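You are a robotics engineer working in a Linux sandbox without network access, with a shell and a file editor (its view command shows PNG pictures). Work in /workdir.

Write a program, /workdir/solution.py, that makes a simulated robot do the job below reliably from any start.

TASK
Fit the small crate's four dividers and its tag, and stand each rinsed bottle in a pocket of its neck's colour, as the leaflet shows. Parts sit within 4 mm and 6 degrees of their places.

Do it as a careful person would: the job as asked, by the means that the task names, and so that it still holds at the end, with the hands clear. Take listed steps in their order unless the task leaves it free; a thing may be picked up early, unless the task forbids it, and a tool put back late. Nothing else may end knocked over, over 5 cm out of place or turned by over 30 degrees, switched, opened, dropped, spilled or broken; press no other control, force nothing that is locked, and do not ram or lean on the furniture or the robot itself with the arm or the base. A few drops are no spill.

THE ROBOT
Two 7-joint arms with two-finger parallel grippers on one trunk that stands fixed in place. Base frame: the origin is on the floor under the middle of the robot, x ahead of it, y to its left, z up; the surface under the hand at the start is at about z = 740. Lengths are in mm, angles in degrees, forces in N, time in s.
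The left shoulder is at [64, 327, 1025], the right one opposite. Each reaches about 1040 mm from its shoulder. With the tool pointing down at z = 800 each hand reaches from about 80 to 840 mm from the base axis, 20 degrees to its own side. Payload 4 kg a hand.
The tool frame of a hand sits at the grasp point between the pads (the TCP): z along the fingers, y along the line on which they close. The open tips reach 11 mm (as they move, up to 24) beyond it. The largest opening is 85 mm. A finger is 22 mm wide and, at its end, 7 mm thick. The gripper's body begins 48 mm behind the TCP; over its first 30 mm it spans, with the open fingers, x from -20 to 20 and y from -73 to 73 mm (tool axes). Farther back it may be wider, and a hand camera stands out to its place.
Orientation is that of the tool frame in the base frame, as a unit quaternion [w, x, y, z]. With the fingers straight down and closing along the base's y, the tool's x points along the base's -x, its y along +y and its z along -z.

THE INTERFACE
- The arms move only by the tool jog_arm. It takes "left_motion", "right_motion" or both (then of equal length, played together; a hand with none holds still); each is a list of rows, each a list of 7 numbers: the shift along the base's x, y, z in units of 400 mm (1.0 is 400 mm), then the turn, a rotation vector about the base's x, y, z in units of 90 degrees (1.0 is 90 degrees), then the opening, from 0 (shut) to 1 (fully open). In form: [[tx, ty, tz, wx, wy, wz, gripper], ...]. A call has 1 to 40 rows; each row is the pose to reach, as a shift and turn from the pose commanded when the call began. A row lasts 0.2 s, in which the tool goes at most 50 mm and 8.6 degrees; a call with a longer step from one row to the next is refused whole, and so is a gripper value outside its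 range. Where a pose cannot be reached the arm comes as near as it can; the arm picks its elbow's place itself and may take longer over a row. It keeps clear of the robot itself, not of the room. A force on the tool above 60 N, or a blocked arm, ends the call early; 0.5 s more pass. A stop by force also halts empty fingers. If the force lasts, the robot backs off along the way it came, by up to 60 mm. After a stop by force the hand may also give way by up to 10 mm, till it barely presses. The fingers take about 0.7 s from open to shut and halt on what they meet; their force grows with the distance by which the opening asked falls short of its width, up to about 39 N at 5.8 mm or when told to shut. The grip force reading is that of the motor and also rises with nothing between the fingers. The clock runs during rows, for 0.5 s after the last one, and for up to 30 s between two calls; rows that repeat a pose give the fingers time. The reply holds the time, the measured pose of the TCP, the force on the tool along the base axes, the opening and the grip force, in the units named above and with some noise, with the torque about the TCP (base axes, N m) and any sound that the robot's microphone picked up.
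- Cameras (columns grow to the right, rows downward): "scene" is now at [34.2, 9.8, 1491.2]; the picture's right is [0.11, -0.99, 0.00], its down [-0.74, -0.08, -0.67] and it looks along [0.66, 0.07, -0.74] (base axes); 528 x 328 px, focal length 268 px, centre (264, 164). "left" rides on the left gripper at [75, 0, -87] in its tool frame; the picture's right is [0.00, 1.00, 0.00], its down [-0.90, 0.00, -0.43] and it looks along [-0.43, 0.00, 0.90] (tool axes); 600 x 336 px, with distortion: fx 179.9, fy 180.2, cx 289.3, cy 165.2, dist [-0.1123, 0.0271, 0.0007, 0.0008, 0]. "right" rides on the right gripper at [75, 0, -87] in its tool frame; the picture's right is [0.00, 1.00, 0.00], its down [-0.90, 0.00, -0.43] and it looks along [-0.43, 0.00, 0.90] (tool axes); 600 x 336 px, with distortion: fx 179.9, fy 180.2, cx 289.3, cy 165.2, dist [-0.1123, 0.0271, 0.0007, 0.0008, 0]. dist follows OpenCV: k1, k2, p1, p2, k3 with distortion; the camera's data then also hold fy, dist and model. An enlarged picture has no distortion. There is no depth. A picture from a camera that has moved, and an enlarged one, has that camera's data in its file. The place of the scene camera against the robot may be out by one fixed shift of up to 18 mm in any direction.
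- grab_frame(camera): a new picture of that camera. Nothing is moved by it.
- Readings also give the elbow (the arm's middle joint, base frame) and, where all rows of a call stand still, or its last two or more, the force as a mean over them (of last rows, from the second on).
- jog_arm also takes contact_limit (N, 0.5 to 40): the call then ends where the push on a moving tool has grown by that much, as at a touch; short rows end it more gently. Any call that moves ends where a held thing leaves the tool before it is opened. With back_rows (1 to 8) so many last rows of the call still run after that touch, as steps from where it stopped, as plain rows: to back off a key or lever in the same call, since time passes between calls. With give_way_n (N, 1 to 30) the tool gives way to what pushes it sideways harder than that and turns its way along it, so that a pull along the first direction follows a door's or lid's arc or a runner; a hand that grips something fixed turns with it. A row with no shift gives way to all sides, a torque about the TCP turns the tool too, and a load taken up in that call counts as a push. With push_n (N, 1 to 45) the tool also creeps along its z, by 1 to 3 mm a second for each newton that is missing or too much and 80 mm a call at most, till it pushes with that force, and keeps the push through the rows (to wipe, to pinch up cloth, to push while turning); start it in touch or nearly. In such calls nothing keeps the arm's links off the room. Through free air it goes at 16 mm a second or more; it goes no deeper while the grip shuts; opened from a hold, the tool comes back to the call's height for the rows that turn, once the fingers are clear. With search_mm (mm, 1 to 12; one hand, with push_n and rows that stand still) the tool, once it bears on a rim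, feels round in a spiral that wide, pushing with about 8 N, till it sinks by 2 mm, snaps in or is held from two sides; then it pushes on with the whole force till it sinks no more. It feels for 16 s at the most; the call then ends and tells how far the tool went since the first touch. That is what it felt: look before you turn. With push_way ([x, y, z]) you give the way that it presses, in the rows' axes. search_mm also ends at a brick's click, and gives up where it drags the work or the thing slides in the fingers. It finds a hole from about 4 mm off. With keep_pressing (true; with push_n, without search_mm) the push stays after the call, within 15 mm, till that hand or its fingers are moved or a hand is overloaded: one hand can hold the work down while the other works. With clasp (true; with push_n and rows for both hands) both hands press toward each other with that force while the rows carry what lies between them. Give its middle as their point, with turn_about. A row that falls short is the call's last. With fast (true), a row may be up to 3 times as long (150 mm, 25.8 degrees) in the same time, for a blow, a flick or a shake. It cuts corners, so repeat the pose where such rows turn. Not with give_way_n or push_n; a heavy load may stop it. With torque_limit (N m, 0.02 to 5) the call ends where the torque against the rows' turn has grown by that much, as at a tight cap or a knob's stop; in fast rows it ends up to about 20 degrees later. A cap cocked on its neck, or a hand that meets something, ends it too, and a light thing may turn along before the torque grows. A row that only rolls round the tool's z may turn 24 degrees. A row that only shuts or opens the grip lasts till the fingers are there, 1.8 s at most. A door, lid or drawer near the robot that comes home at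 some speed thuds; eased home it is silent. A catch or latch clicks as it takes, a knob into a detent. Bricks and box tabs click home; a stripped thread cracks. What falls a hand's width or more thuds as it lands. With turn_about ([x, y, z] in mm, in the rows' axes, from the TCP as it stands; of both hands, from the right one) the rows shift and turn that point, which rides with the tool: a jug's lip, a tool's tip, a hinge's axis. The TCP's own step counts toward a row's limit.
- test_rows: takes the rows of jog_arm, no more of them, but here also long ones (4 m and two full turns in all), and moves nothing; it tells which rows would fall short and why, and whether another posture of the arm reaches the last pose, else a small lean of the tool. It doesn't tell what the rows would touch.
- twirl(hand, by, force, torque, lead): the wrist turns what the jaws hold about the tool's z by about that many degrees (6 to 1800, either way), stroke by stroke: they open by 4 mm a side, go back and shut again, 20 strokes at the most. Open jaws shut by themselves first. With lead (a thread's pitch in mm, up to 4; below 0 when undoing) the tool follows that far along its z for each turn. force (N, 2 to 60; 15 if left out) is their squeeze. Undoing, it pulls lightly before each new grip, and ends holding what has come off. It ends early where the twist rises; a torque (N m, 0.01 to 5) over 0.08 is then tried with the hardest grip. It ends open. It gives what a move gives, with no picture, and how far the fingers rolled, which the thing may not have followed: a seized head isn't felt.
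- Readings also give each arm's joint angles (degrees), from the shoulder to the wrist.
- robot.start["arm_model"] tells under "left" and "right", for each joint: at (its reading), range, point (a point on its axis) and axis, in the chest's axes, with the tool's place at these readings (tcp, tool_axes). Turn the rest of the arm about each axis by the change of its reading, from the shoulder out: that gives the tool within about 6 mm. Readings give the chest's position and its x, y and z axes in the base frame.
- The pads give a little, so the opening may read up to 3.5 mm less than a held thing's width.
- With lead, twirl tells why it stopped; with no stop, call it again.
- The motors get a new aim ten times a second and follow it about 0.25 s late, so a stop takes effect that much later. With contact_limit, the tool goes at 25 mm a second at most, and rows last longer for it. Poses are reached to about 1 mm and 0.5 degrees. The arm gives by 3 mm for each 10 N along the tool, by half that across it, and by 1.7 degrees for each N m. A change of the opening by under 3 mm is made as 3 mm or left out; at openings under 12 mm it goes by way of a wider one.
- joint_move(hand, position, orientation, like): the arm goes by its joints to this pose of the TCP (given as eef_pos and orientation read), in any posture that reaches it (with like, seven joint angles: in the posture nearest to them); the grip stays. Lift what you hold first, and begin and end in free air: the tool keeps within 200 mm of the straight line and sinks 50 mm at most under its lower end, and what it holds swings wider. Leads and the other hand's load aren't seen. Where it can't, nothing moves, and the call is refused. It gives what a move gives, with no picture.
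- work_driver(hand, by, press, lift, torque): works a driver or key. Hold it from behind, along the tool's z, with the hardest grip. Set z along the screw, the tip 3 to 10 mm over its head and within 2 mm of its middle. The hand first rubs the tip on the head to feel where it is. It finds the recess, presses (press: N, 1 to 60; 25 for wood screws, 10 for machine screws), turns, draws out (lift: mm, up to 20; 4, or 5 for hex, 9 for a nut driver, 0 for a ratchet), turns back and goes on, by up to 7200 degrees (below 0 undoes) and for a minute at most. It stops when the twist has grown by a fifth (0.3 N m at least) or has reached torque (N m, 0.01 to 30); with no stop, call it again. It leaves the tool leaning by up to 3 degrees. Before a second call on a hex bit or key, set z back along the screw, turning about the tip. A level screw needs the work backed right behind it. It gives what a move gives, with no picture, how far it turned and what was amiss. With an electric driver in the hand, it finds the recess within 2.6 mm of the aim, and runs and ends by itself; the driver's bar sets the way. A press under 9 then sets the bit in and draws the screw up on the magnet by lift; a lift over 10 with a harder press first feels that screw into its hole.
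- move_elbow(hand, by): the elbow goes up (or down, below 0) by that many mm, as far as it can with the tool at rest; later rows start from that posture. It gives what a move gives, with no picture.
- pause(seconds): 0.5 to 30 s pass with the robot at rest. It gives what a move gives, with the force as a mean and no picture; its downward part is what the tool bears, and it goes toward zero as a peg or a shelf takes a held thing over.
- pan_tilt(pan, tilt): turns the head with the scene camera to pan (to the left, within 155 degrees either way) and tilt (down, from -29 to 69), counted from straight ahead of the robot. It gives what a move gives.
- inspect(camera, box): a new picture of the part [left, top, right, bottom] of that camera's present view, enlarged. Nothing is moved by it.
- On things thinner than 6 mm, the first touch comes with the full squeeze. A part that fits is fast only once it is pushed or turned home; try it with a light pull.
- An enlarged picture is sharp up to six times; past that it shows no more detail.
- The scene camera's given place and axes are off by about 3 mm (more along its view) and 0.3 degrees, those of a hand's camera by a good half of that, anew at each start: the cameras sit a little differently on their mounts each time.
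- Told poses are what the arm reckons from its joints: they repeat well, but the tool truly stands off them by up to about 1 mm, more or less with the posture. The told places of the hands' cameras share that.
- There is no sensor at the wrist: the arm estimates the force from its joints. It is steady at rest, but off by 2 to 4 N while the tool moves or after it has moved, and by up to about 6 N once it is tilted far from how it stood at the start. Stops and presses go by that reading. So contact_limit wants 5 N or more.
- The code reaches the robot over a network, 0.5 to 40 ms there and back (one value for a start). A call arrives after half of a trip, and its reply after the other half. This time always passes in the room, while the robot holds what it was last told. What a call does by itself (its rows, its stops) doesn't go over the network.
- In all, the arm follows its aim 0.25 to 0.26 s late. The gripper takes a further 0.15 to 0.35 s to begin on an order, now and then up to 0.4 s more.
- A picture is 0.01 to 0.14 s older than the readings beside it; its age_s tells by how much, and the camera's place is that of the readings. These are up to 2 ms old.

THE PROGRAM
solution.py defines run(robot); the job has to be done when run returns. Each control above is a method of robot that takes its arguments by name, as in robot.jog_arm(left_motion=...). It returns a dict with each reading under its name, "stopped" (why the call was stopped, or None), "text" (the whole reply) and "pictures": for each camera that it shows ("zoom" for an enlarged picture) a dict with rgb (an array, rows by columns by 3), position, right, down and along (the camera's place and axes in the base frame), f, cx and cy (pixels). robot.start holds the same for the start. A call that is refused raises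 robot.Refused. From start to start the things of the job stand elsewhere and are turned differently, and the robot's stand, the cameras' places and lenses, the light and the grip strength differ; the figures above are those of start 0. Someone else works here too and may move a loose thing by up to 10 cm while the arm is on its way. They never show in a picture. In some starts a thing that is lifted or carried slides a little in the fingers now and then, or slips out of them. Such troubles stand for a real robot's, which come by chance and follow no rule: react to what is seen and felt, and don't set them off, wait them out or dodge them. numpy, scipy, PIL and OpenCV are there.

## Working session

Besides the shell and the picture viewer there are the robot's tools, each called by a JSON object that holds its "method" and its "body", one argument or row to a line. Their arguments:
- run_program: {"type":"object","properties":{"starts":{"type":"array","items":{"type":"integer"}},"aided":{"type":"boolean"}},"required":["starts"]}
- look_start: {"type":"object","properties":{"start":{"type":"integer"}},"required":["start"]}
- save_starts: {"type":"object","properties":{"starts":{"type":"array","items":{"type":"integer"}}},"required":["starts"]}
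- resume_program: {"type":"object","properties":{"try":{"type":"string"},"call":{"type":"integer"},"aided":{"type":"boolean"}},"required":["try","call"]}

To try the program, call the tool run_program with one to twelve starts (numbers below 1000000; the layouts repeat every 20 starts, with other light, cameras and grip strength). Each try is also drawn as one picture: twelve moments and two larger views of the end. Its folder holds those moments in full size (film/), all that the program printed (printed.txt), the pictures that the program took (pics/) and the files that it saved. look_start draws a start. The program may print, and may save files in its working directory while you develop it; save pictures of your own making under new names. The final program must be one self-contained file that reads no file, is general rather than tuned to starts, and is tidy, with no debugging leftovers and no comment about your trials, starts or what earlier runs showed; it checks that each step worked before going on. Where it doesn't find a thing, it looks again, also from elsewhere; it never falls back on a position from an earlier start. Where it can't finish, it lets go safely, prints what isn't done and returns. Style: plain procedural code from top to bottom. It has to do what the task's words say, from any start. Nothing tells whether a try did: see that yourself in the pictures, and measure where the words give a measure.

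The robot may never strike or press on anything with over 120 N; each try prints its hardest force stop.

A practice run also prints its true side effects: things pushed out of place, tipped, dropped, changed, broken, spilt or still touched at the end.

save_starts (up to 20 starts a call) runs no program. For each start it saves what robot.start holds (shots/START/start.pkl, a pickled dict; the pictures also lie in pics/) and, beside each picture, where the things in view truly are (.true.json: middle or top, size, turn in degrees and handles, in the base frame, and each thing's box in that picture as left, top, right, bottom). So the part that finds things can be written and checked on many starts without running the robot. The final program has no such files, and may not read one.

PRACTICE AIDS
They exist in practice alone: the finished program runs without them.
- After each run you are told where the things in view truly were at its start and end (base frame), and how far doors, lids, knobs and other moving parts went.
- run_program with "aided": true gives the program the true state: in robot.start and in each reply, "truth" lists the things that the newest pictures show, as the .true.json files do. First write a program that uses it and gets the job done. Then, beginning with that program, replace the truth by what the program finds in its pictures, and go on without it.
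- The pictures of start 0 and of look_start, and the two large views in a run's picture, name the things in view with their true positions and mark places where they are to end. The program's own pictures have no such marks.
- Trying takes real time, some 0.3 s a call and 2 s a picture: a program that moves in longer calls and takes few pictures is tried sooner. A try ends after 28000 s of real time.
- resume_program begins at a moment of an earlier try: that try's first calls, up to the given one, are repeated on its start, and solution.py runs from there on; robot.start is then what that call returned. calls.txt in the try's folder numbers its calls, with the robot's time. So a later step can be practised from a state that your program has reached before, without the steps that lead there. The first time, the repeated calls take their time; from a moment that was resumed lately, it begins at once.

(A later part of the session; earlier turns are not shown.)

{"method": "run_program", "body": {
  "starts": [149,150,151,155,156,157,158,159,140,143,145,142]
}}

```text
start 149: the program ran to its end; ended at 1022 s after 804 calls; force stops 0; side effects: none; picture: runs/015_start149/film.png
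truly, at the start (base frame, mm): small crate middle [679.0, 171.0, 800.0], turned -90.0 degrees; long divider middle [528.0, 175.0, 803.0], turned -90.0 degrees; short divider middle [494.0, 255.0, 803.0], turned -90.0 degrees; short divider middle [494.0, 95.0, 803.0], turned -90.0 degrees; short divider middle [460.0, 255.0, 803.0], turned -90.0 degrees; crate tag middle [460.0, 95.0, 785.0], turned -90.0 degrees; green-necked bottle middle [588.0, -154.0, 772.0], turned 86.0 degrees; green-necked bottle middle [837.0, 278.0, 854.0], turned -86.0 degrees; orange-necked bottle middle [577.0, -305.0, 772.0], turned -94.0 degrees; orange-necked bottle middle [550.0, 463.0, 854.0], turned 0.0 degrees; pink-necked bottle middle [601.0, -78.0, 772.0], turned 86.0 degrees; pink-necked bottle middle [790.0, 499.0, 854.0], turned 126.0 degrees; purple-necked bottle middle [590.0, -230.0, 772.0], turned 86.0 degrees; purple-necked bottle middle [465.0, 442.0, 854.0], turned 170.0 degrees; divider rack middle [494.0, 175.0, 753.0], turned -90.0 degrees; small tub middle [589.0, -192.0, 775.0], turned -94.0 degrees
truly, at the end (base frame, mm): small crate middle [679.0, 171.0, 800.0], turned -90.0 degrees; long divider middle [680.0, 175.0, 801.0], turned -90.0 degrees; short divider middle [679.0, 106.0, 801.0], turned -180.0 degrees; short divider middle [680.0, 245.0, 801.0], turned 0.0 degrees; short divider middle [679.0, 175.0, 801.0], turned 0.0 degrees; crate tag middle [681.0, 27.0, 853.0], turned 0.0 degrees; green-necked bottle middle [643.0, 278.0, 860.0], turned -5.0 degrees; green-necked bottle middle [714.0, 281.0, 860.0], turned -111.0 degrees; orange-necked bottle middle [646.0, 210.0, 860.0], turned 178.0 degrees; orange-necked bottle middle [713.0, 210.0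, 860.0], turned -72.0 degrees; pink-necked bottle middle [647.0, 140.0, 860.0], turned 169.0 degrees; pink-necked bottle middle [714.0, 141.0, 860.0], turned 22.0 degrees; purple-necked bottle middle [646.0, 71.0, 860.0], turned 131.0 degrees; purple-necked bottle middle [715.0, 72.0, 860.0], turned 133.0 degrees
truly, parts that move: marble slides from 0 (shut) to 53 (open) mm: -0 at the start, -0 to -0 on the way, -0 at the end
Setback with the tag: the tag is not seated
Setback with the tag: the tag is not seated
Setback with the tag: the tag is not seated
Setback with the tag: the tag is not seated
Setback with the tag: the tag is not seated
Not done: the tag

start 150: the program ran to its end; ended at 786 s after 569 calls; force stops 0; side effects: none; picture: runs/015_start150/film.png
truly, at the start (base frame, mm): small crate middle [658.0, 140.0, 800.0], turned -174.0 degrees; long divider middle [459.0, 105.0, 803.0], turned -90.0 degrees; short divider middle [425.0, 186.0, 803.0], turned -90.0 degrees; short divider middle [425.0, 26.0, 803.0], turned -90.0 degrees; short divider middle [391.0, 186.0, 803.0], turned -90.0 degrees; crate tag middle [391.0, 26.0, 785.0], turned -90.0 degrees; green-necked bottle middle [587.0, -249.0, 772.0], turned 92.0 degrees; green-necked bottle middle [519.0, 360.0, 854.0], turned 98.0 degrees; orange-necked bottle middle [592.0, -401.0, 772.0], turned -88.0 degrees; orange-necked bottle middle [401.0, 313.0, 854.0], turned -170.0 degrees; pink-necked bottle middle [593.0, -172.0, 772.0], turned 92.0 degrees; pink-necked bottle middle [755.0, 361.0, 854.0], turned -55.0 degrees; purple-necked bottle middle [598.0, -324.0, 772.0], turned 92.0 degrees; purple-necked bottle middle [620.0, 375.0, 854.0],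 turned -97.0 degrees; divider rack middle [425.0, 106.0, 753.0], turned -90.0 degrees; small tub middle [593.0, -287.0, 775.0], turned -88.0 degrees
truly, at the end (base frame, mm): small crate middle [659.0, 139.0, 800.0], turned -174.0 degrees; long divider middle [663.0, 140.0, 801.0], turned -174.0 degrees; short divider middle [663.0, 140.0, 801.0], turned -84.0 degrees; short divider middle [732.0, 147.0, 801.0], turned -84.0 degrees; short divider middle [595.0, 132.0, 801.0], turned -84.0 degrees; crate tag middle [516.0, 124.0, 853.0], turned -83.0 degrees; green-necked bottle middle [763.0, 184.0, 860.0], turned -14.0 degrees; green-necked bottle middle [771.0, 117.0, 860.0], turned 80.0 degrees; orange-necked bottle middle [693.0, 178.0, 860.0], turned 105.0 degrees; orange-necked bottle middle [701.0, 108.0, 860.0], turned 125.0 degrees; pink-necked bottle middle [626.0, 171.0, 860.0], turned 174.0 degrees; pink-necked bottle middle [633.0, 100.0, 860.0], turned -80.0 degrees; purple-necked bottle middle [557.0, 162.0, 860.0], turned 137.0 degrees; purple-necked bottle middle [565.0, 94.0, 860.0], turned -77.0 degrees
truly, parts that move: marble slides from 0 (shut) to 53 (open) mm: -0 at the start, -0 to -0 on the way, -0 at the end
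The dividers, the bottles and the tag are in the crate.

start 151: the program ran to its end; ended at 857 s after 612 calls; force stops 0; side effects: none; picture: runs/015_start151/film.png
truly, at the start (base frame, mm): small crate middle [694.0, 102.0, 800.0], turned -84.0 degrees; long divider middle [553.0, 107.0, 803.0], turned -95.0 degrees; short divider middle [527.0, 190.0, 803.0], turned -95.0 degrees; short divider middle [511.0, 31.0, 803.0], turned -95.0 degrees; short divider middle [493.0, 193.0, 803.0], turned -95.0 degrees; crate tag middle [478.0, 34.0, 785.0], turned -95.0 degrees; green-necked bottle middle [633.0, -283.0, 772.0], turned 88.0 degrees; green-necked bottle middle [563.0, 355.0, 854.0], turned -8.0 degrees; orange-necked bottle middle [627.0, -435.0, 772.0], turned -92.0 degrees; orange-necked bottle middle [472.0, 362.0, 854.0], turned 109.0 degrees; pink-necked bottle middle [644.0, -208.0, 772.0], turned 88.0 degrees; pink-necked bottle middle [711.0, 321.0, 854.0], turned -30.0 degrees; purple-necked bottle middle [638.0, -360.0, 772.0], turned 88.0 degrees; purple-necked bottle middle [788.0, 434.0, 854.0], turned -25.0 degrees; divider rack middle [519.0, 111.0, 753.0], turned -95.0 degrees; small tub middle [636.0, -321.0, 775.0], turned -92.0 degrees
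truly, at the end (base frame, mm): small crate middle [695.0, 102.0, 800.0], turned -83.0 degrees; long divider middle [695.0, 106.0, 801.0], turned -83.0 degrees; short divider middle [695.0, 107.0, 801.0], turned -173.0 degrees; short divider middle [687.0, 175.0, 801.0], turned 7.0 degrees; short divider middle [703.0, 38.0, 801.0], turned -174.0 degrees; crate tag middle [711.0, -42.0, 852.0], turned 7.0 degrees; green-necked bottle middle [649.0, 205.0, 860.0], turned -12.0 degrees; green-necked bottle middle [718.0, 213.0, 860.0], turned -19.0 degrees; orange-necked bottle middle [656.0, 135.0, 860.0], turned 100.0 degrees; orange-necked bottle middle [726.0, 146.0, 860.0], turned 37.0 degrees; pink-necked bottle middle [665.0, 70.0, 860.0], turned 167.0 degrees; pink-necked bottle middle [734.0, 75.0, 860.0], turned -77.0 degrees; purple-necked bottle middle [673.0, 1.0, 860.0], turned 152.0 degrees; purple-necked bottle middle [742.0, 9.0, 860.0], turned -133.0 degrees
truly, parts that move: marble slides from 0 (shut) to 53 (open) mm: -0 at the start, -0 to -0 on the way, -0 at the end
Setback with the tag: the tag is not seated
The dividers, the bottles and the tag are in the crate.

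start 155: the program ran to its end; ended at 745 s after 491 calls; force stops 0; side effects: none; picture: runs/015_start155/film.png
truly, at the start (base frame, mm): small crate middle [528.0, 134.0, 800.0], turned -94.0 degrees; long divider middle [393.0, 176.0, 803.0], turned -86.0 degrees; short divider middle [354.0, 254.0, 803.0], turned -86.0 degrees; short divider middle [365.0, 94.0, 803.0], turned -86.0 degrees; short divider middle [320.0, 252.0, 803.0], turned -86.0 degrees; crate tag middle [331.0, 92.0, 785.0], turned -86.0 degrees; green-necked bottle middle [435.0, -183.0, 772.0], turned 90.0 degrees; green-necked bottle middle [392.0, 497.0, 854.0], turned -160.0 degrees; orange-necked bottle middle [436.0, -335.0, 772.0], turned -90.0 degrees; orange-necked bottle middle [359.0, 377.0, 854.0], turned 6.0 degrees; pink-necked bottle middle [443.0, -107.0, 772.0], turned 90.0 degrees; pink-necked bottle middle [602.0, 497.0, 854.0], turned 6.0 degrees; purple-necked bottle middle [444.0, -259.0, 772.0], turned 90.0 degrees; purple-necked bottle middle [514.0, 348.0, 854.0], turned 29.0 degrees; divider rack middle [359.0, 174.0, 753.0], turned -86.0 degrees; small tub middle [440.0, -221.0, 775.0], turned -90.0 degrees
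truly, at the end (base frame, mm): small crate middle [527.0, 134.0, 800.0], turned -94.0 degrees; long divider middle [528.0, 138.0, 801.0], turned -94.0 degrees; short divider middle [527.0, 138.0, 801.0], turned 177.0 degrees; short divider middle [532.0, 207.0, 801.0], turned -4.0 degrees; short divider middle [524.0, 69.0, 801.0], turned -4.0 degrees; crate tag middle [518.0, -8.0, 853.0], turned -4.0 degrees; green-necked bottle middle [499.0, 243.0, 860.0], turned -11.0 degrees; green-necked bottle middle [569.0, 237.0, 860.0], turned 88.0 degrees; orange-necked bottle middle [494.0, 175.0, 860.0], turned 93.0 degrees; orange-necked bottle middle [563.0, 169.0, 860.0], turned -45.0 degrees; pink-necked bottle middle [490.0, 106.0, 860.0], turned 160.0 degrees; pink-necked bottle middle [560.0, 101.0, 860.0], turned -166.0 degrees; purple-necked bottle middle [488.0, 37.0, 860.0], turned 124.0 degrees; purple-necked bottle middle [556.0, 32.0, 860.0], turned -26.0 degrees
truly, parts that move: marble slides from 0 (shut) to 53 (open) mm: -0 at the start, -0 to -0 on the way, -0 at the end
The dividers, the bottles and the tag are in the crate.

start 156: the program ran to its end; ended at 868 s after 625 calls; force stops 0; side effects: none; picture: runs/015_start156/film.png
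truly, at the start (base frame, mm): small crate middle [630.0, 214.0, 800.0], turned 79.0 degrees; long divider middle [380.0, 102.0, 803.0], turned -91.0 degrees; short divider middle [347.0, 183.0, 803.0], turned -91.0 degrees; short divider middle [344.0, 23.0, 803.0], turned -91.0 degrees; short divider middle [313.0, 184.0, 803.0], turned -91.0 degrees; crate tag middle [310.0, 24.0, 785.0], turned -91.0 degrees; green-necked bottle middle [478.0, -245.0, 772.0], turned 86.0 degrees; green-necked bottle middle [443.0, 102.0, 854.0], turned 95.0 degrees; orange-necked bottle middle [467.0, -397.0, 772.0], turned -94.0 degrees; orange-necked bottle middle [403.0, 461.0, 854.0], turned -155.0 degrees; pink-necked bottle middle [492.0, -170.0, 772.0], turned 86.0 degrees; pink-necked bottle middle [558.0, 445.0, 854.0], turned 57.0 degrees; purple-necked bottle middle [480.0, -321.0, 772.0], turned 86.0 degrees; purple-necked bottle middle [342.0, 365.0, 854.0], turned 126.0 degrees; small tub middle [479.0, -283.0, 775.0], turned -94.0 degrees; leaflet middle [759.0, -180.0, 873.0], turned -89.0 degrees
truly, at the end (base frame, mm): small crate middle [630.0, 214.0, 800.0], turned 79.0 degrees; long divider middle [629.0, 210.0, 801.0], turned -101.0 degrees; short divider middle [630.0, 210.0, 801.0], turned -11.0 degrees; short divider middle [616.0, 141.0, 801.0], turned -11.0 degrees; short divider middle [642.0, 276.0, 801.0], turned -11.0 degrees; crate tag middle [658.0, 353.0, 852.0], turned 169.0 degrees; green-necked bottle middle [576.0, 113.0, 860.0], turned -23.0 degrees; green-necked bottle middle [644.0, 101.0, 860.0], turned 104.0 degrees; orange-necked bottle middle [589.0, 182.0, 860.0], turned 172.0 degrees; orange-necked bottle middle [658.0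, 170.0, 860.0], turned 69.0 degrees; pink-necked bottle middle [604.0, 250.0, 860.0], turned 151.0 degrees; pink-necked bottle middle [671.0, 236.0, 860.0], turned 61.0 degrees; purple-necked bottle middle [615.0, 318.0, 860.0], turned 129.0 degrees; purple-necked bottle middle [684.0, 304.0, 860.0], turned -143.0 degrees
truly, parts that move: marble slides from 0 (shut) to 53 (open) mm: -0 at the start, -0 to -0 on the way, -0 at the end
Setback with the long divider: the left hand has no clear way to the long divider
The dividers, the bottles and the tag are in the crate.

start 157: the program ran to its end; ended at 786 s after 538 calls; force stops 0; side effects: none; picture: runs/015_start157/film.png
truly, at the start (base frame, mm): small crate middle [559.0, 43.0, 800.0], turned -100.0 degrees; long divider middle [397.0, 69.0, 803.0], turned -89.0 degrees; short divider middle [362.0, 149.0, 803.0], turned -89.0 degrees; short divider middle [364.0, -11.0, 803.0], turned -89.0 degrees; short divider middle [328.0, 148.0, 803.0], turned -89.0 degrees; crate tag middle [330.0, -12.0, 785.0], turned -89.0 degrees; green-necked bottle middle [444.0, -292.0, 772.0], turned 86.0 degrees; green-necked bottle middle [489.0, 282.0, 854.0], turned -117.0 degrees; orange-necked bottle middle [434.0, -443.0, 772.0], turned -94.0 degrees; orange-necked bottle middle [335.0, 304.0, 854.0], turned 41.0 degrees; pink-necked bottle middle [457.0, -216.0, 772.0], turned 86.0 degrees; pink-necked bottle middle [480.0, 434.0, 854.0], turned -2.0 degrees; purple-necked bottle middle [447.0, -368.0, 772.0], turned 86.0 degrees; purple-necked bottle middle [330.0, 397.0, 854.0], turned 96.0 degrees; small tub middle [446.0, -330.0, 775.0], turned -94.0 degrees; divider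 rack middle [363.0, 69.0, 753.0], turned -89.0 degrees
truly, at the end (base frame, mm): small crate middle [559.0, 43.0, 800.0], turned -100.0 degrees; long divider middle [560.0, 48.0, 801.0], turned -100.0 degrees; short divider middle [560.0, 48.0, 801.0], turned 170.0 degrees; short divider middle [572.0, 116.0, 801.0], turned 170.0 degrees; short divider middle [548.0, -21.0, 801.0], turned -10.0 degrees; crate tag middle [533.0, -97.0, 853.0], turned 170.0 degrees; green-necked bottle middle [544.0, 156.0, 860.0], turned -20.0 degrees; green-necked bottle middle [613.0, 144.0, 860.0], turned -128.0 degrees; orange-necked bottle middle [532.0, 88.0, 860.0], turned 86.0 degrees; orange-necked bottle middle [600.0, 75.0, 860.0], turned -77.0 degrees; pink-necked bottle middle [520.0, 20.0, 860.0], turned 151.0 degrees; pink-necked bottle middle [588.0, 9.0, 860.0], turned -179.0 degrees; purple-necked bottle middle [507.0, -48.0, 860.0], turned 115.0 degrees; purple-necked bottle middle [577.0, -61.0, 860.0], turned -27.0 degrees
truly, parts that move: marble slides from 0 (shut) to 53 (open) mm: -0 at the start, -0 to -0 on the way, -0 at the end
The dividers, the bottles and the tag are in the crate.

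start 158: the program ran to its end; ended at 788 s after 550 calls; force stops 0; side effects: none; picture: runs/015_start158/film.png
truly, at the start (base frame, mm): small crate middle [706.0, 203.0, 800.0], turned -79.0 degrees; long divider middle [475.0, 136.0, 803.0], turned -91.0 degrees; short divider middle [442.0, 217.0, 803.0], turned -91.0 degrees; short divider middle [440.0, 57.0, 803.0], turned -91.0 degrees; short divider middle [408.0, 217.0, 803.0], turned -91.0 degrees; crate tag middle [406.0, 57.0, 785.0], turned -91.0 degrees; green-necked bottle middle [585.0, -213.0, 772.0], turned 81.0 degrees; green-necked bottle middle [535.0, 478.0, 854.0], turned -52.0 degrees; orange-necked bottle middle [561.0, -363.0, 772.0], turned -99.0 degrees; orange-necked bottle middle [433.0, 346.0, 854.0], turned -72.0 degrees; pink-necked bottle middle [605.0, -139.0, 772.0], turned 81.0 degrees; pink-necked bottle middle [705.0, 459.0, 854.0], turned 23.0 degrees; purple-necked bottle middle [581.0, -289.0, 772.0], turned 81.0 degrees; purple-necked bottle middle [422.0, 437.0, 854.0], turned 100.0 degrees; small tub middle [583.0, -251.0, 775.0], turned -99.0 degrees; divider rack middle [441.0, 137.0, 753.0], turned -91.0 degrees
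truly, at the end (base frame, mm): small crate middle [595.0, 282.0, 800.0], turned -80.0 degrees; long divider middle [595.0, 286.0, 801.0], turned -80.0 degrees; short divider middle [594.0, 286.0, 801.0], turned -170.0 degrees; short divider middle [583.0, 354.0, 801.0], turned 10.0 degrees; short divider middle [608.0, 218.0, 801.0], turned 10.0 degrees; crate tag middle [621.0, 139.0, 852.0], turned 10.0 degrees; green-necked bottle middle [543.0, 381.0, 860.0], turned 6.0 degrees; green-necked bottle middle [608.0, 395.0, 860.0], turned -88.0 degrees; orange-necked bottle middle [554.0, 314.0, 860.0], turned 111.0 degrees; orange-necked bottle middle [621.0, 325.0, 860.0], turned -123.0 degrees; pink-necked bottle middle [567.0, 246.0, 860.0], turned 175.0 degrees; pink-necked bottle middle [635.0, 259.0, 860.0], turned -70.0 degrees; purple-necked bottle middle [578.0, 179.0, 860.0], turned 139.0 degrees; purple-necked bottle middle [647.0, 191.0, 860.0], turned 45.0 degrees
truly, parts that move: marble slides from 0 (shut) to 53 (open) mm: -0 at the start, -0 to -0 on the way, -0 at the end
The dividers, the bottles and the tag are in the crate.

start 159: the program ran to its end; ended at 769 s after 537 calls; force stops 0; side effects: none; picture: runs/015_start159/film.png
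truly, at the start (base frame, mm): small crate middle [617.0, 112.0, 800.0], turned -90.0 degrees; long divider middle [481.0, 108.0, 803.0], turned -97.0 degrees; short divider middle [457.0, 192.0, 803.0], turned -97.0 degrees; short divider middle [438.0, 33.0, 803.0], turned -97.0 degrees; short divider middle [423.0, 196.0, 803.0], turned -97.0 degrees; crate tag middle [404.0, 37.0, 785.0], turned -97.0 degrees; green-necked bottle middle [608.0, -249.0, 772.0], turned 90.0 degrees; green-necked bottle middle [661.0, 328.0, 854.0], turned 139.0 degrees; orange-necked bottle middle [608.0, -401.0, 772.0], turned -90.0 degrees; orange-necked bottle middle [484.0, 361.0, 854.0], turned 1.0 degrees; pink-necked bottle middle [616.0, -173.0, 772.0], turned 90.0 degrees; pink-necked bottle middle [648.0, 518.0, 854.0], turned -166.0 degrees; purple-necked bottle middle [616.0, -325.0, 772.0], turned 90.0 degrees; purple-necked bottle middle [496.0, 477.0, 854.0], turned 163.0 degrees; divider rack middle [447.0, 112.0, 753.0], turned -97.0 degrees; small tub middle [612.0, -287.0, 775.0], turned -90.0 degrees
truly, at the end (base frame, mm): small crate middle [617.0, 112.0, 800.0], turned -90.0 degrees; long divider middle [617.0, 116.0, 801.0], turned -90.0 degrees; short divider middle [617.0, 48.0, 801.0], turned 180.0 degrees; short divider middle [618.0, 185.0, 801.0], turned 180.0 degrees; short divider middle [618.0, 117.0, 801.0], turned 0.0 degrees; crate tag middle [617.0, -29.0, 853.0], turned -180.0 degrees; green-necked bottle middle [584.0, 219.0, 860.0], turned -12.0 degrees; green-necked bottle middle [653.0, 219.0, 860.0], turned 132.0 degrees; orange-necked bottle middle [585.0, 150.0, 860.0], turned 99.0 degrees; orange-necked bottle middle [654.0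, 149.0, 860.0], turned -43.0 degrees; pink-necked bottle middle [581.0, 82.0, 860.0], turned 160.0 degrees; pink-necked bottle middle [651.0, 83.0, 860.0], turned 52.0 degrees; purple-necked bottle middle [582.0, 13.0, 860.0], turned 124.0 degrees; purple-necked bottle middle [652.0, 12.0, 860.0], turned 91.0 degrees
truly, parts that move: marble slides from 0 (shut) to 53 (open) mm: -0 at the start, -0 to -0 on the way, -0 at the end
Setback with short divider 1: the divider is not where it was
The dividers, the bottles and the tag are in the crate.

start 140: the program ran to its end; ended at 844 s after 579 calls; force stops 0; side effects: none; picture: runs/015_start140/film.png
truly, at the start (base frame, mm): small crate middle [759.0, 243.0, 800.0], turned -175.0 degrees; long divider middle [510.0, 144.0, 803.0], turned -89.0 degrees; short divider middle [475.0, 223.0, 803.0], turned -89.0 degrees; short divider middle [478.0, 63.0, 803.0], turned -89.0 degrees; short divider middle [441.0, 223.0, 803.0], turned -89.0 degrees; crate tag middle [444.0, 63.0, 785.0], turned -89.0 degrees; green-necked bottle middle [599.0, -194.0, 772.0], turned 98.0 degrees; green-necked bottle middle [847.0, 444.0, 854.0], turned -62.0 degrees; orange-necked bottle middle [620.0, -345.0, 772.0], turned -82.0 degrees; orange-necked bottle middle [507.0, 419.0, 854.0], turned 63.0 degrees; pink-necked bottle middle [597.0, -118.0, 772.0], turned 98.0 degrees; pink-necked bottle middle [675.0, 543.0, 854.0], turned -168.0 degrees; purple-necked bottle middle [617.0, -268.0, 772.0], turned 98.0 degrees; purple-necked bottle middle [746.0, 417.0, 854.0], turned 20.0 degrees; divider rack middle [476.0, 143.0, 753.0], turned -89.0 degrees; small tub middle [608.0, -231.0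, 775.0], turned -82.0 degrees
truly, at the end (base frame, mm): small crate middle [722.0, 221.0, 800.0], turned -145.0 degrees; long divider middle [725.0, 223.0, 801.0], turned -145.0 degrees; short divider middle [781.0, 263.0, 801.0], turned 125.0 degrees; short divider middle [725.0, 224.0, 801.0], turned -55.0 degrees; short divider middle [670.0, 183.0, 801.0], turned -55.0 degrees; crate tag middle [606.0, 139.0, 853.0], turned -55.0 degrees; green-necked bottle middle [791.0, 312.0, 860.0], turned -9.0 degrees; green-necked bottle middle [831.0, 255.0, 860.0], turned -75.0 degrees; orange-necked bottle middle [735.0, 272.0, 860.0], turned 134.0 degrees; orange-necked bottle middle [774.0, 214.0, 860.0], turned 42.0 degrees; pink-necked bottle middle [678.0, 232.0, 860.0], turned -160.0 degrees; pink-necked bottle middle [717.0, 175.0, 860.0], turned 109.0 degrees; purple-necked bottle middle [621.0, 191.0, 860.0], turned 166.0 degrees; purple-necked bottle middle [663.0, 135.0, 860.0], turned 19.0 degrees
truly, parts that move: marble slides from 0 (shut) to 53 (open) mm: -0 at the start, -0 to -0 on the way, -0 at the end
The dividers, the bottles and the tag are in the crate.

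start 143: the program ran to its end; ended at 820 s after 587 calls; force stops 0; side effects: none; picture: runs/015_start143/film.png
truly, at the start (base frame, mm): small crate middle [778.0, 255.0, 800.0], turned -87.0 degrees; long divider middle [567.0, 182.0, 803.0], turned -69.0 degrees; short divider middle [507.0, 244.0, 803.0], turned -69.0 degrees; short divider middle [564.0, 95.0, 803.0], turned -69.0 degrees; short divider middle [475.0, 232.0, 803.0], turned -69.0 degrees; crate tag middle [532.0, 83.0, 785.0], turned -69.0 degrees; green-necked bottle middle [588.0, -172.0, 772.0], turned 98.0 degrees; green-necked bottle middle [641.0, 549.0, 854.0], turned 113.0 degrees; orange-necked bottle middle [611.0, -322.0, 772.0], turned -82.0 degrees; orange-necked bottle middle [612.0, 385.0, 854.0], turned 149.0 degrees; pink-necked bottle middle [585.0, -95.0, 772.0], turned 98.0 degrees; pink-necked bottle middle [737.0, 480.0, 854.0], turned 174.0 degrees; purple-necked bottle middle [607.0, -246.0, 772.0], turned 98.0 degrees; purple-necked bottle middle [520.0, 393.0, 854.0], turned 68.0 degrees; divider rack middle [535.0, 170.0, 753.0], turned -69.0 degrees; small tub middle [598.0, -209.0, 775.0], turned -82.0 degrees
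truly, at the end (base frame, mm): small crate middle [727.0, 276.0, 800.0], turned -101.0 degrees; long divider middle [728.0, 281.0, 801.0], turned 79.0 degrees; short divider middle [728.0, 281.0, 801.0], turned -11.0 degrees; short divider middle [741.0, 348.0, 801.0], turned 169.0 degrees; short divider middle [715.0, 213.0, 801.0], turned -11.0 degrees; crate tag middle [699.0, 134.0, 852.0], turned -11.0 degrees; green-necked bottle middle [714.0, 388.0, 860.0], turned 4.0 degrees; green-necked bottle middle [783.0, 375.0, 860.0], turned 45.0 degrees; orange-necked bottle middle [701.0, 322.0, 860.0], turned 159.0 degrees; orange-necked bottle middle [770.0, 308.0, 860.0], turned 166.0 degrees; pink-necked bottle middle [688.0, 254.0, 860.0], turned 151.0 degrees; pink-necked bottle middle [756.0, 239.0, 860.0], turned 179.0 degrees; purple-necked bottle middle [673.0, 186.0, 860.0], turned -144.0 degrees; purple-necked bottle middle [742.0, 172.0, 860.0], turned 121.0 degrees
truly, parts that move: marble slides from 0 (shut) to 53 (open) mm: -0 at the start, -0 to -0 on the way, -0 at the end
The dividers, the bottles and the tag are in the crate.

start 145: the program ran to its end; ended at 798 s after 568 calls; force stops 0; side effects: none; picture: runs/015_start145/film.png
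truly, at the start (base frame, mm): small crate middle [520.0, 120.0, 800.0], turned -100.0 degrees; long divider middle [378.0, 125.0, 803.0], turned -90.0 degrees; short divider middle [344.0, 205.0, 803.0], turned -90.0 degrees; short divider middle [344.0, 45.0, 803.0], turned -90.0 degrees; short divider middle [310.0, 205.0, 803.0], turned -90.0 degrees; crate tag middle [310.0, 45.0, 785.0], turned -90.0 degrees; green-necked bottle middle [454.0, -220.0, 772.0], turned 94.0 degrees; green-necked bottle middle [678.0, 265.0, 854.0], turned -84.0 degrees; orange-necked bottle middle [466.0, -371.0, 772.0], turned -86.0 degrees; orange-necked bottle middle [352.0, 365.0, 854.0], turned -14.0 degrees; pink-necked bottle middle [456.0, -143.0, 772.0], turned 94.0 degrees; pink-necked bottle middle [450.0, 383.0, 854.0], turned 6.0 degrees; purple-necked bottle middle [468.0, -295.0, 772.0], turned 94.0 degrees; purple-necked bottle middle [556.0, 507.0, 854.0], turned 142.0 degrees; small tub middle [461.0, -257.0, 775.0], turned -86.0 degrees; divider rack middle [344.0, 125.0, 753.0], turned -90.0 degrees
truly, at the end (base frame, mm): small crate middle [520.0, 120.0, 800.0], turned -100.0 degrees; long divider middle [520.0, 124.0, 801.0], turned -100.0 degrees; short divider middle [521.0, 123.0, 801.0], turned 170.0 degrees; short divider middle [533.0, 192.0, 801.0], turned 170.0 degrees; short divider middle [509.0, 55.0, 801.0], turned -10.0 degrees; crate tag middle [495.0, -21.0, 852.0], turned -10.0 degrees; green-necked bottle middle [505.0, 231.0, 860.0], turned -12.0 degrees; green-necked bottle middle [575.0, 218.0, 860.0], turned -89.0 degrees; orange-necked bottle middle [492.0, 164.0, 860.0], turned 167.0 degrees; orange-necked bottle middle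 [560.0, 151.0, 860.0], turned -91.0 degrees; pink-necked bottle middle [481.0, 97.0, 860.0], turned 156.0 degrees; pink-necked bottle middle [549.0, 83.0, 860.0], turned -52.0 degrees; purple-necked bottle middle [469.0, 28.0, 860.0], turned 119.0 degrees; purple-necked bottle middle [537.0, 15.0, 860.0], turned 88.0 degrees
truly, parts that move: marble slides from 0 (shut) to 53 (open) mm: -0 at the start, -0 to -0 on the way, -0 at the end
The dividers, the bottles and the tag are in the crate.

start 142: the program ran to its end; ended at 856 s after 591 calls; force stops 0; side effects: none; picture: runs/015_start142/film.png
truly, at the start (base frame, mm): small crate middle [595.0, 151.0, 800.0], turned -92.0 degrees; long divider middle [430.0, 95.0, 803.0], turned -101.0 degrees; short divider middle [412.0, 180.0, 803.0], turned -101.0 degrees; short divider middle [381.0, 23.0, 803.0], turned -101.0 degrees; short divider middle [378.0, 187.0, 803.0], turned -101.0 degrees; crate tag middle [347.0, 30.0, 785.0], turned -101.0 degrees; green-necked bottle middle [564.0, -251.0, 772.0], turned 87.0 degrees; green-necked bottle middle [424.0, 366.0, 854.0], turned 123.0 degrees; orange-necked bottle middle [558.0, -403.0, 772.0], turned -93.0 degrees; orange-necked bottle middle [590.0, 478.0, 854.0], turned -168.0 degrees; pink-necked bottle middle [576.0, -176.0, 772.0], turned 87.0 degrees; pink-necked bottle middle [553.0, 354.0, 854.0], turned -106.0 degrees; purple-necked bottle middle [569.0, -328.0, 772.0], turned 87.0 degrees; purple-necked bottle middle [458.0, 470.0, 854.0], turned -68.0 degrees; divider rack middle [396.0, 101.0, 753.0], turned -101.0 degrees; small tub middle [567.0, -290.0, 775.0], turned -93.0 degrees
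truly, at the end (base frame, mm): small crate middle [595.0, 151.0, 800.0], turned -92.0 degrees; long divider middle [595.0, 155.0, 801.0], turned -92.0 degrees; short divider middle [596.0, 156.0, 801.0], turned 178.0 degrees; short divider middle [598.0, 224.0, 801.0], turned -2.0 degrees; short divider middle [594.0, 86.0, 801.0], turned -1.0 degrees; crate tag middle [590.0, 7.0, 853.0], turned 178.0 degrees; green-necked bottle middle [564.0, 259.0, 860.0], turned -8.0 degrees; green-necked bottle middle [632.0, 260.0, 860.0], turned 109.0 degrees; orange-necked bottle middle [562.0, 192.0, 860.0], turned 96.0 degrees; orange-necked bottle middle [633.0, 189.0, 860.0], turned 32.0 degrees; pink-necked bottle middle [561.0, 121.0, 860.0], turned 162.0 degrees; pink-necked bottle middle [628.0, 120.0, 860.0], turned -153.0 degrees; purple-necked bottle middle [558.0, 54.0, 860.0], turned 126.0 degrees; purple-necked bottle middle [627.0, 50.0, 860.0], turned -84.0 degrees
truly, parts that move: marble slides from 0 (shut) to 53 (open) mm: -0 at the start, -0 to -0 on the way, -0 at the end
Setback with orange bottle 2: something is in the way of the lying orange bottle
The dividers, the bottles and the tag are in the crate.
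```

```bash
cd /workdir && for s in 149 151; do echo "#### $s"; awk '/===== the tag/{f=1} f' runs/015_start$s/log.txt | grep -v CHOOSE | cut -c1-230 | head -42; done
```

```text
#### 149
===== the tag t 801.2 cpu 34
  #578 t=802.3 jog l p=[654.9, 63.1, 1041.9] F=[-1.9, 2.7, 1.0] M=[-0.48, -0.16, -0.29] o=55.9 q=[21, 40, 0, 51, -7, 77, 29]  
  #579 t=805.1 joi l p=[419.1, 329.3, 1301.0] F=[-1.5, 2.1, 0.8] M=[-0.44, -0.07, -0.3] o=55.9 q=[0, -8, 0, 72, 0, 90, 0]  
  #580 t=807.6 jog r p=[420.0, -328.7, 1301.4] F=[0.2, 0.2, -1.1] M=[0.02, -0.01, 0.01] o=62.1 q=[-1, -8, -1, 72, 0, 90, 0]  
  #581 t=810.9 joi r p=[465.8, 91.2, 1041.6] F=[-0.1, 1.1, 0.1] M=[-0.15, 0.07, -0.03] o=62.1 q=[38, 48, -14, 36, 2, 104, -50]  
  #582 t=812.6 jog r p=[471.6, 95.5, 908.5] F=[-0.2, 1.0, -0.7] M=[-0.06, 0.1, 0.15] o=62.1 q=[36, 52, -15, 54, 4, 82, -50]  
TAG - 0.75
  #586 t=815.6 jog r p=[437.9, 95.1, 878.1] F=[0.3, 0.6, -1.5] M=[0.11, 0.17, -0.15] o=62.1 q=[54, 38, -3, 88, 22, 47, -70]  
  #587 t=816.8 jog r p=[445.5, 95.5, 854.6] F=[-1.2, 0.5, -0.8] M=[0.04, -0.07, -0.1] o=62.1 q=[54, 40, -2, 88, 23, 44, -70]  
  #588 t=818.8 jog r p=[456.0, 95.6, 820.0] F=[0.9, 0.2, 0.5] M=[0.16, 0.31, -0.16] o=62.1 q=[53, 44, -2, 88, 23, 40, -71] lim 
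  #589 t=820.6 jog r p=[455.9, 95.7, 820.2] F=[1.3, 0.3, 0.4] M=[0.13, 0.39, -0.18] o=49.9 q=[53, 44, -2, 88, 23, 40, -71]  
  #590 t=822.9 jog r p=[455.5, 95.0, 1060.4] F=[-2.1, 0.6, -1.1] M=[0.08, 0.04, 0.03] o=49.9 q=[51, 30, -5, 66, 17, 75, -58]  
  #591 t=826.9 jog r p=[636.0, -19.7, 1059.6] F=[-1.5, 0.9, -1.4] M=[0.09, -0.01, -0.06] o=49.9 q=[12, 49, -31, 36, 8, 90, 59]  
  #592 t=828.6 jog r p=[680.8, 16.0, 939.4] F=[-0.6, 0.3, 0.6] M=[0.02, 0.24, -0.04] o=49.9 q=[15, 60, -29, 33, 10, 81, 61]  
CRATE right the tag - 0.16 0.07 0.60 0.59 SCENE
  #599 t=832.0 jog r p=[680.3, 19.8, 920.6] F=[-0.6, 0.7, -1.6] M=[0.08, 0.11, 0.05] o=49.9 q=[15, 61, -31, 36, 12, 78, 60]  
  #600 t=833.2 jog r p=[680.9, 27.1, 921.4] F=[-0.8, -0.9, -1.2] M=[0.01, 0.15, 0.07] o=49.9 q=[16, 62, -30, 34, 12, 79, 60]  
  #601 t=835.2 jog r p=[680.2, 27.1, 912.0] F=[-1.7, 0.6, -1.0] M=[-0.01, 0.04, 0.06] o=49.9 q=[15, 62, -30, 36, 12, 77, 60] lim stopped in row 7 (right hand): the force on the tool changed by as much as was asked; the 
  #602 t=836.3 jog r p=[681.2, 27.6, 920.8] F=[0.4, -0.2, -1.7] M=[-0.24, 0.31, 0.23] o=49.9 q=[16, 62, -30, 33, 12, 80, 60]  
  #603 t=837.4 jog r p=[681.9, 27.7, 921.2] F=[-0.1, -1.0, -0.5] M=[-0.29, 0.31, 0.26] o=49.9 q=[16, 62, -30, 32, 12, 80, 60]  
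  #604 t=839.4 jog r p=[682.1, 27.9, 912.2] F=[1.1, 0.7, 0.2] M=[-0.03, 0.36, 0.32] o=49.9 q=[16, 63, -30, 34, 12, 78, 60] lim stopped in row 7 (right hand): the force on the tool changed by as much as was asked; the 
  #605 t=840.5 jog r p=[682.0, 28.0, 921.2] F=[0.2, 2.0, -0.5] M=[-0.18, 0.26, 0.12] o=49.9 q=[16, 62, -30, 33, 12, 80, 60]  
  #606 t=841.7 jog r p=[680.2, 27.7, 920.6] F=[0.2, 1.9, -0.2] M=[-0.14, 0.21, 0.18] o=49.9 q=[16, 62, -30, 34, 12, 79, 60]  
  #607 t=844.6 jog r p=[680.6, 27.4, 891.7] F=[0.7, -1.6, 0.2] M=[-0.06, 0.24, 0.18] o=49.9 q=[15, 63, -30, 37, 12, 75, 60] lim 
  #608 t=845.9 jog r p=[680.1, 28.4, 891.8] F=[0.7, 1.0, -0.9] M=[-0.06, 0.18, 0.03] o=62.1 q=[16, 63, -30, 37, 12, 75, 60]  
  #609 t=847.2 jog r p=[679.6, 28.4, 932.1] F=[0.8, 1.6, 0.1] M=[-0.23, 0.35, -0.12] o=62.1 q=[16, 62, -30, 32, 11, 81, 60]  
  #610 t=848.9 jog r p=[679.7, 28.3, 931.9] F=[0.9, 1.4, 0.1] M=[-0.21, 0.33, -0.13] o=0.0 q=[16, 62, -30, 32, 11, 81, 60]  
  #611 t=850.0 jog r p=[681.0, 24.5, 931.9] F=[0.3, 1.9, 0.3] M=[-0.33, 0.3, 0.0] o=0.0 q=[16, 62, -30, 32, 11, 81, 60]  
  #612 t=852.5 jog r p=[681.2, 25.0, 913.1] F=[-2.5, 1.2, 8.9] M=[-0.19, 0.21, 0.1] o=0.0 q=[15, 62, -30, 36, 11, 77, 60] lim 
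  #613 t=853.6 jog r p=[681.1, 24.4, 935.1] F=[0.7, 1.6, 0.5] M=[-0.19, 0.2, -0.04] o=0.0 q=[16, 62, -30, 31, 11, 82, 60]  
Setback with the tag: the tag is not seated
  #614 t=855.1 jog r p=[635.9, 4.3, 1041.3] F=[0.5, 1.6, 1.5] M=[-0.08, 0.43, -0.06] o=0.0 q=[15, 51, -31, 35, 9, 89, 57]  
  #615 t=858.7 joi r p=[419.3, -329.2, 1301.4] F=[-0.8, -0.7, -1.1] M=[0.16, 0.15, -0.06] o=0.0 q=[0, -8, 0, 72, 0, 90, 0]  
SURVEY crate [680.4 176.2 -89.9] - plates 0 tag None scene [ 8.2  9.5 12.2] bottles 8
  #628 t=867.3 joi r p=[654.8, 18.6, 1040.3] F=[-0.5, 0.5, 0.9] M=[-0.07, -0.01, -0.18] o=0.0 q=[13, 52, -27, 35, -1, 84, 62]  
  #629 t=868.8 jog r p=[680.5, 27.8, 939.5] F=[-0.7, 1.0, 0.9] M=[-0.03, 0.04, 0.18] o=0.0 q=[12, 59, -26, 40, 0, 74, 66]  
CRATE right None - 0.15 0.05 0.59 0.59 SCENE
  #636 t=872.2 jog r p=[680.4, 20.7, 940.3] F=[-0.8, 0.7, 1.0] M=[0.11, 0.09, 0.06] o=0.0 q=[11, 58, -27, 41, 0, 73, 66]  
  #637 t=875.0 jog r p=[681.0, 21.7, 912.0] F=[-2.9, 0.6, 9.0] M=[0.2, 0.06, 0.01] o=0.0 q=[11, 59, -27, 45, 0, 68, 67] lim 
  #638 t=876.1 jog r p=[680.6, 21.0, 934.6] F=[0.0, 2.3, 0.1] M=[0.0, 0.3, -0.05] o=0.0 q=[11, 58, -27, 42, 0, 72, 66]  
Setback with the tag: the tag is not seated
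  #639 t=877.8 jog r p=[657.1, 12.6, 1041.3] F=[-0.2, 0.7, -0.2] M=[0.11, 0.2, 0.07] o=0.0 q=[12, 52, -27, 35, -1, 84, 63]  
#### 151
===== the tag t 780.5 cpu 34
  #552 t=781.6 jog l p=[674.8, -1.2, 1041.9] F=[0.5, 0.9, -0.3] M=[-0.04, -0.03, -0.12] o=56.3 q=[31, 48, 9, 36, -8, 83, 3]  
  #553 t=784.8 joi l p=[419.2, 328.3, 1301.8] F=[0.6, 0.5, -0.2] M=[-0.08, -0.1, -0.23] o=56.3 q=[1, -8, 0, 72, 0, 90, 0]  
  #554 t=787.2 jog r p=[419.7, -328.8, 1301.3] F=[-0.8, -0.8, 3.1] M=[0.09, 0.15, -0.11] o=62.1 q=[-3, -8, -2, 72, 0, 90, 0]  
  #555 t=790.3 joi r p=[491.7, 34.3, 1041.1] F=[0.5, -0.3, 2.1] M=[-0.15, 0.12, 0.18] o=62.1 q=[31, 44, -14, 43, 3, 100, -47]  
  #556 t=791.9 jog r p=[491.2, 33.5, 908.3] F=[0.6, 0.7, 1.7] M=[-0.17, 0.03, 0.07] o=62.1 q=[30, 47, -14, 62, 3, 78, -46]  
TAG - 0.95
  #560 t=795.0 jog r p=[450.3, 37.1, 874.4] F=[0.0, -1.0, 0.9] M=[0.18, -0.05, -0.01] o=62.1 q=[59, 34, 5, 100, 32, 38, -85]  
  #561 t=796.1 jog r p=[460.3, 36.3, 852.5] F=[-0.4, -1.8, -0.1] M=[0.32, -0.04, 0.13] o=62.1 q=[58, 37, 6, 100, 32, 35, -85]  
  #562 t=798.1 jog r p=[475.2, 34.6, 820.1] F=[-1.2, -1.6, -0.2] M=[0.08, -0.22, 0.2] o=62.1 q=[58, 41, 7, 100, 33, 30, -86] lim 
  #563 t=799.9 jog r p=[475.3, 34.6, 820.1] F=[-1.1, -2.0, -0.6] M=[0.1, -0.21, 0.17] o=49.9 q=[58, 41, 7, 100, 33, 30, -86]  
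  #564 t=802.2 jog r p=[474.8, 34.5, 1060.3] F=[-0.7, -0.6, 1.5] M=[0.05, 0.04, 0.0] o=49.9 q=[53, 23, 0, 79, 23, 66, -66]  
  #565 t=806.6 jog r p=[659.1, -81.2, 1058.9] F=[0.6, -0.4, 0.7] M=[-0.07, 0.33, -0.01] o=49.9 q=[2, 51, -33, 35, 1, 91, 74]  
  #566 t=808.3 jog r p=[713.2, -52.5, 939.3] F=[0.2, 0.1, 1.2] M=[-0.31, 0.21, -0.09] o=49.9 q=[6, 64, -30, 29, 2, 84, 77]  
CRATE right the tag - 0.18 0.18 0.62 0.62 SCENE
  #573 t=811.8 jog r p=[712.6, -49.2, 920.6] F=[0.4, -0.3, 1.8] M=[-0.17, 0.12, 0.07] o=49.9 q=[6, 64, -30, 32, 2, 82, 78]  
  #574 t=813.0 jog r p=[711.4, -41.8, 920.3] F=[-0.5, -0.7, 1.2] M=[-0.22, 0.04, 0.01] o=49.9 q=[6, 64, -30, 32, 2, 81, 77]  
  #575 t=815.9 jog r p=[712.1, -41.3, 892.0] F=[0.9, -0.9, 0.3] M=[-0.01, 0.29, 0.14] o=49.9 q=[6, 65, -30, 35, 3, 78, 78] lim 
  #576 t=817.2 jog r p=[712.1, -41.3, 892.0] F=[0.8, -0.6, 0.4] M=[0.02, 0.29, 0.14] o=61.5 q=[6, 65, -30, 35, 3, 78, 78]  
  #577 t=818.5 jog r p=[711.9, -40.4, 932.8] F=[-0.2, 1.3, 2.2] M=[-0.48, 0.04, -0.03] o=61.5 q=[7, 64, -30, 29, 2, 84, 77]  
  #578 t=820.3 jog r p=[711.8, -41.0, 932.0] F=[0.1, 0.5, 1.6] M=[-0.18, -0.01, 0.04] o=0.0 q=[7, 64, -30, 30, 2, 84, 77]  
  #579 t=821.4 jog r p=[712.6, -47.8, 932.0] F=[-0.6, 0.0, 1.5] M=[-0.12, -0.01, -0.17] o=0.0 q=[6, 64, -30, 30, 2, 84, 77]  
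  #580 t=823.9 jog r p=[713.1, -47.9, 912.7] F=[-1.3, 0.5, 10.3] M=[-0.33, -0.15, -0.06] o=0.0 q=[5, 64, -30, 34, 2, 80, 78] lim 
  #581 t=825.0 jog r p=[712.5, -47.9, 934.4] F=[0.9, -0.5, 0.0] M=[0.03, 0.24, 0.08] o=0.0 q=[6, 64, -30, 30, 2, 84, 77]  
Setback with the tag: the tag is not seated
  #582 t=826.5 jog r p=[664.3, -59.2, 1040.9] F=[0.8, -0.9, -0.2] M=[0.09, 0.17, 0.03] o=0.0 q=[4, 52, -31, 35, 0, 89, 73]  
  #583 t=830.9 joi r p=[419.2, -328.9, 1301.4] F=[1.5, -0.3, 1.5] M=[0.02, 0.36, 0.11] o=0.0 q=[-1, -8, 0, 72, 0, 90, 0]  
SURVEY crate [695.1 106.5 -83.6] - plates 0 tag None scene [-5.4  8.3  6.1] bottles 8
  #596 t=839.9 joi r p=[662.1, -52.3, 1041.0] F=[0.3, -0.3, 1.2] M=[-0.1, 0.15, 0.06] o=0.0 q=[1, 56, -53, 34, 20, 90, 66]  
  #597 t=841.4 jog r p=[712.0, -40.1, 939.7] F=[0.2, 0.2, 2.9] M=[-0.25, -0.01, 0.14] o=0.0 q=[5, 67, -50, 27, 22, 86, 71]  
CRATE right None - 0.16 0.13 0.62 0.62 SCENE
  #604 t=845.0 jog r p=[712.9, -47.6, 940.6] F=[0.5, 0.3, 2.8] M=[-0.3, 0.21, 0.01] o=0.0 q=[4, 67, -50, 28, 21, 86, 72]  
  #605 t=847.8 jog r p=[712.8, -48.2, 915.4] F=[0.1, 0.4, 2.7] M=[-0.22, 0.13, -0.11] o=0.0 q=[3, 68, -50, 32, 21, 82, 72] lim stopped in row 9 (right hand): the force on the tool changed by as much as was asked; the 
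  #606 t=849.0 jog r p=[712.2, -48.1, 945.1] F=[-0.1, -0.4, 1.1] M=[-0.07, 0.12, 0.03] o=0.0 q=[4, 66, -49, 28, 21, 87, 72]  
  #607 t=850.6 jog r p=[663.8, -59.5, 1040.9] F=[0.0, -0.3, 0.2] M=[-0.06, 0.01, -0.18] o=0.0 q=[1, 56, -51, 35, 17, 90, 67]  
  #608 t=854.7 joi r p=[419.8, -328.3, 1301.2] F=[-1.7, -1.3, 0.6] M=[0.31, -0.16, 0.06] o=0.0 q=[-1, -8, -1, 72, 0, 90, 0]  
The dividers, the bottles and the tag are in the crate.
FINAL PICTURE 608
```

```bash
cd /workdir && grep -n -B8 -A6 "^Setback" runs/015_start159/log.txt | cut -c1-240; echo; grep -n -B8 -A3 "^Setback" runs/015_start142/log.txt | cut -c1-240; echo; grep -E "^(SURVEY|CALIB|CRATE|=====)" runs/015_start158/log.txt | head -12 | cut -c1-200
```

```text
45-DIVIDER 0.71 [ 0.1 -0.   0.1]
46-===== short divider 1 t 107.6 cpu 8
47-  #90 t=109.1 jog l p=[616.6, 116.1, 1041.6] F=[-0.5, 1.2, -2.5] M=[-0.2, -0.28, -0.13] o=0.0 q=[8, 47, -40, 44, 28, 96, 56]  
48-CHOOSE left 120 -> 90 cost 2.3 prior 0.0 [  2.3  29.3 -51.1  79.5  22.6  81.8  43.5]
49-  #91 t=111.4 jog l p=[616.6, 115.9, 1041.4] F=[-0.6, 1.2, -2.4] M=[-0.2, -0.3, -0.14] o=23.9 q=[8, 47, -40, 44, 28, 96, 56]  
50-  #92 t=113.7 joi l p=[443.5, 76.9, 1041.8] F=[0.3, 1.5, -0.6] M=[-0.15, -0.12, -0.08] o=23.9 q=[3, 29, -50, 80, 22, 81, 44]  
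51-  #93 t=114.8 jog l p=[443.6, 77.3, 1012.9] F=[-1.2, 1.0, 0.2] M=[-0.24, -0.19, -0.02] o=23.9 q=[3, 30, -49, 84, 23, 77, 43]  
52-PLATE - 0.50 [0.5 4.  0.1]
53:Setback with short divider 1: the divider is not where it was
54-  #98 t=117.1 jog l p=[443.9, 76.9, 1042.6] F=[-1.1, 1.1, -1.3] M=[-0.22, -0.23, -0.12] o=23.9 q=[3, 28, -49, 80, 22, 81, 44]  
55-  #99 t=120.0 joi l p=[419.4, 329.0, 1301.5] F=[0.3, 1.4, -0.5] M=[-0.1, -0.18, -0.24] o=23.9 q=[-2, -8, -1, 72, 0, 90, 0]  
56-SURVEY crate [617.8 116.5 -90.3] - plates 3 tag [406.   36.5 -96.5] scene [ 4.9 -1.4 12.9] bottles 8 grS- orS- puS- piS- orL- grL- puL- piL-
57-CHOOSE left 120 -> 90 cost 3.2 prior 0.0 [  8.7  26.  -39.2  79.7  16.4  80.   48.6]
58-  #112 t=128.4 joi l p=[442.7, 74.9, 1041.3] F=[0.2, 1.8, -1.4] M=[-0.42, -0.09, -0.01] o=23.9 q=[10, 26, -38, 80, 16, 80, 49]  
59-  #113 t=129.6 jog l p=[442.5, 75.6, 1012.1] F=[-0.6, 1.1, 0.8] M=[-0.21, -0.25, 0.0] o=23.9 q=[10, 27, -37, 84, 16, 75, 48]  

223-CHOOSE right 72 -> 2 cost 14.6 prior 0.0 [-36.3  44.5 -75.4  70.7  48.7  97.6 147.9]
224-  #305 t=422.6 jog r p=[419.9, -328.6, 1301.1] F=[0.9, 1.7, 0.4] M=[-0.19, 0.21, -0.22] o=68.0 q=[-2, -8, -2, 72, 0, 90, 0]  
225-  #306 t=430.8 joi r p=[556.3, -385.7, 1047.2] F=[1.8, 0.3, -1.1] M=[0.0, 0.25, -0.05] o=68.0 q=[-36, 43, -72, 71, 46, 96, 149]  
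226-  #307 t=432.3 jog r p=[555.7, -385.3, 919.8] F=[1.1, -0.1, 0.5] M=[0.08, 0.09, 0.08] o=68.0 q=[-37, 50, -68, 86, 53, 80, 141]  
227-BOTTLE right orange [ 672.2 -408.7  772. ] - 0.85 
228-  #311 t=434.9 jog r p=[571.8, -394.2, 845.2] F=[1.8, 1.1, 0.2] M=[-0.09, 0.37, -0.06] o=68.0 q=[-36, 57, -64, 88, 59, 74, 138]  
229-  #312 t=436.2 jog r p=[572.7, -399.5, 811.2] F=[1.7, 0.6, -1.3] M=[-0.05, 0.26, -0.04] o=68.0 q=[-35, 60, -62, 89, 62, 71, 137]  
230-  #313 t=438.1 jog r p=[572.1, -402.3, 787.2] F=[1.3, 0.5, 0.1] M=[-0.01, 0.16, -0.08] o=68.0 q=[-35, 62, -60, 90, 64, 69, 135] lim stopped in row 2 (right hand): the force on the tool changed by as much as was asked; the 
231:Setback with orange bottle 2: something is in the way of the lying orange bottle
232-  #314 t=444.1 joi l p=[419.7, 328.6, 1301.4] F=[0.5, -2.1, 1.0] M=[0.35, -0.02, 0.28] o=55.6 q=[1, -8, 1, 72, 0, 90, 0]  
233-  #315 t=446.3 jog r p=[572.2, -401.8, 1047.9] F=[1.7, -0.4, -0.2] M=[0.0, 0.18, -0.19] o=68.0 q=[-35, 45, -72, 67, 48, 97, 152]  
234-  #316 t=454.6 joi r p=[420.4, -328.8, 1301.2] F=[2.1, 0.6, -2.7] M=[-0.06, 0.2, -0.06] o=68.0 q=[-1, -8, -1, 72, 0, 90, 1]  

===== the right camera t 16.0 cpu 0
SURVEY crate [700.3 210.9 -79.2] - plates 4 tag [401.   60.5 -91. ] scene [0.  3.7 4.4] bottles 8 puS- grS- orS- piS- orL- puL- grL- piL-
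CALIB right [-1.51 -1.22  1.3  -0.08  0.2  -0.22] crate - scene [ 3.5 -0.2  8.6] 1.00 0.94 1.00
===== the left camera t 42.9 cpu 4
SURVEY crate [705.5 207.5 -79.5] - plates 4 tag [407.  57. -91.] scene [ 3.5 -0.2  8.6] bottles 8 grS- puS- orS- piS- orL- puL- grL- piL-
CALIB left [ 0.78  0.95  4.91  0.09  0.04 -0.1 ] crate - scene [4.  0.4 8.1] 0.99 0.91 0.99
===== the long divider t 69.0 cpu 7
CRATE left None - 0.83 0.83 
CRATE left None - 0.81 0.81 
CRATE left the long divider - 0.80 0.80 
CRATE left None - 0.82 0.83 
===== short divider 1 t 134.1 cpu 10
```

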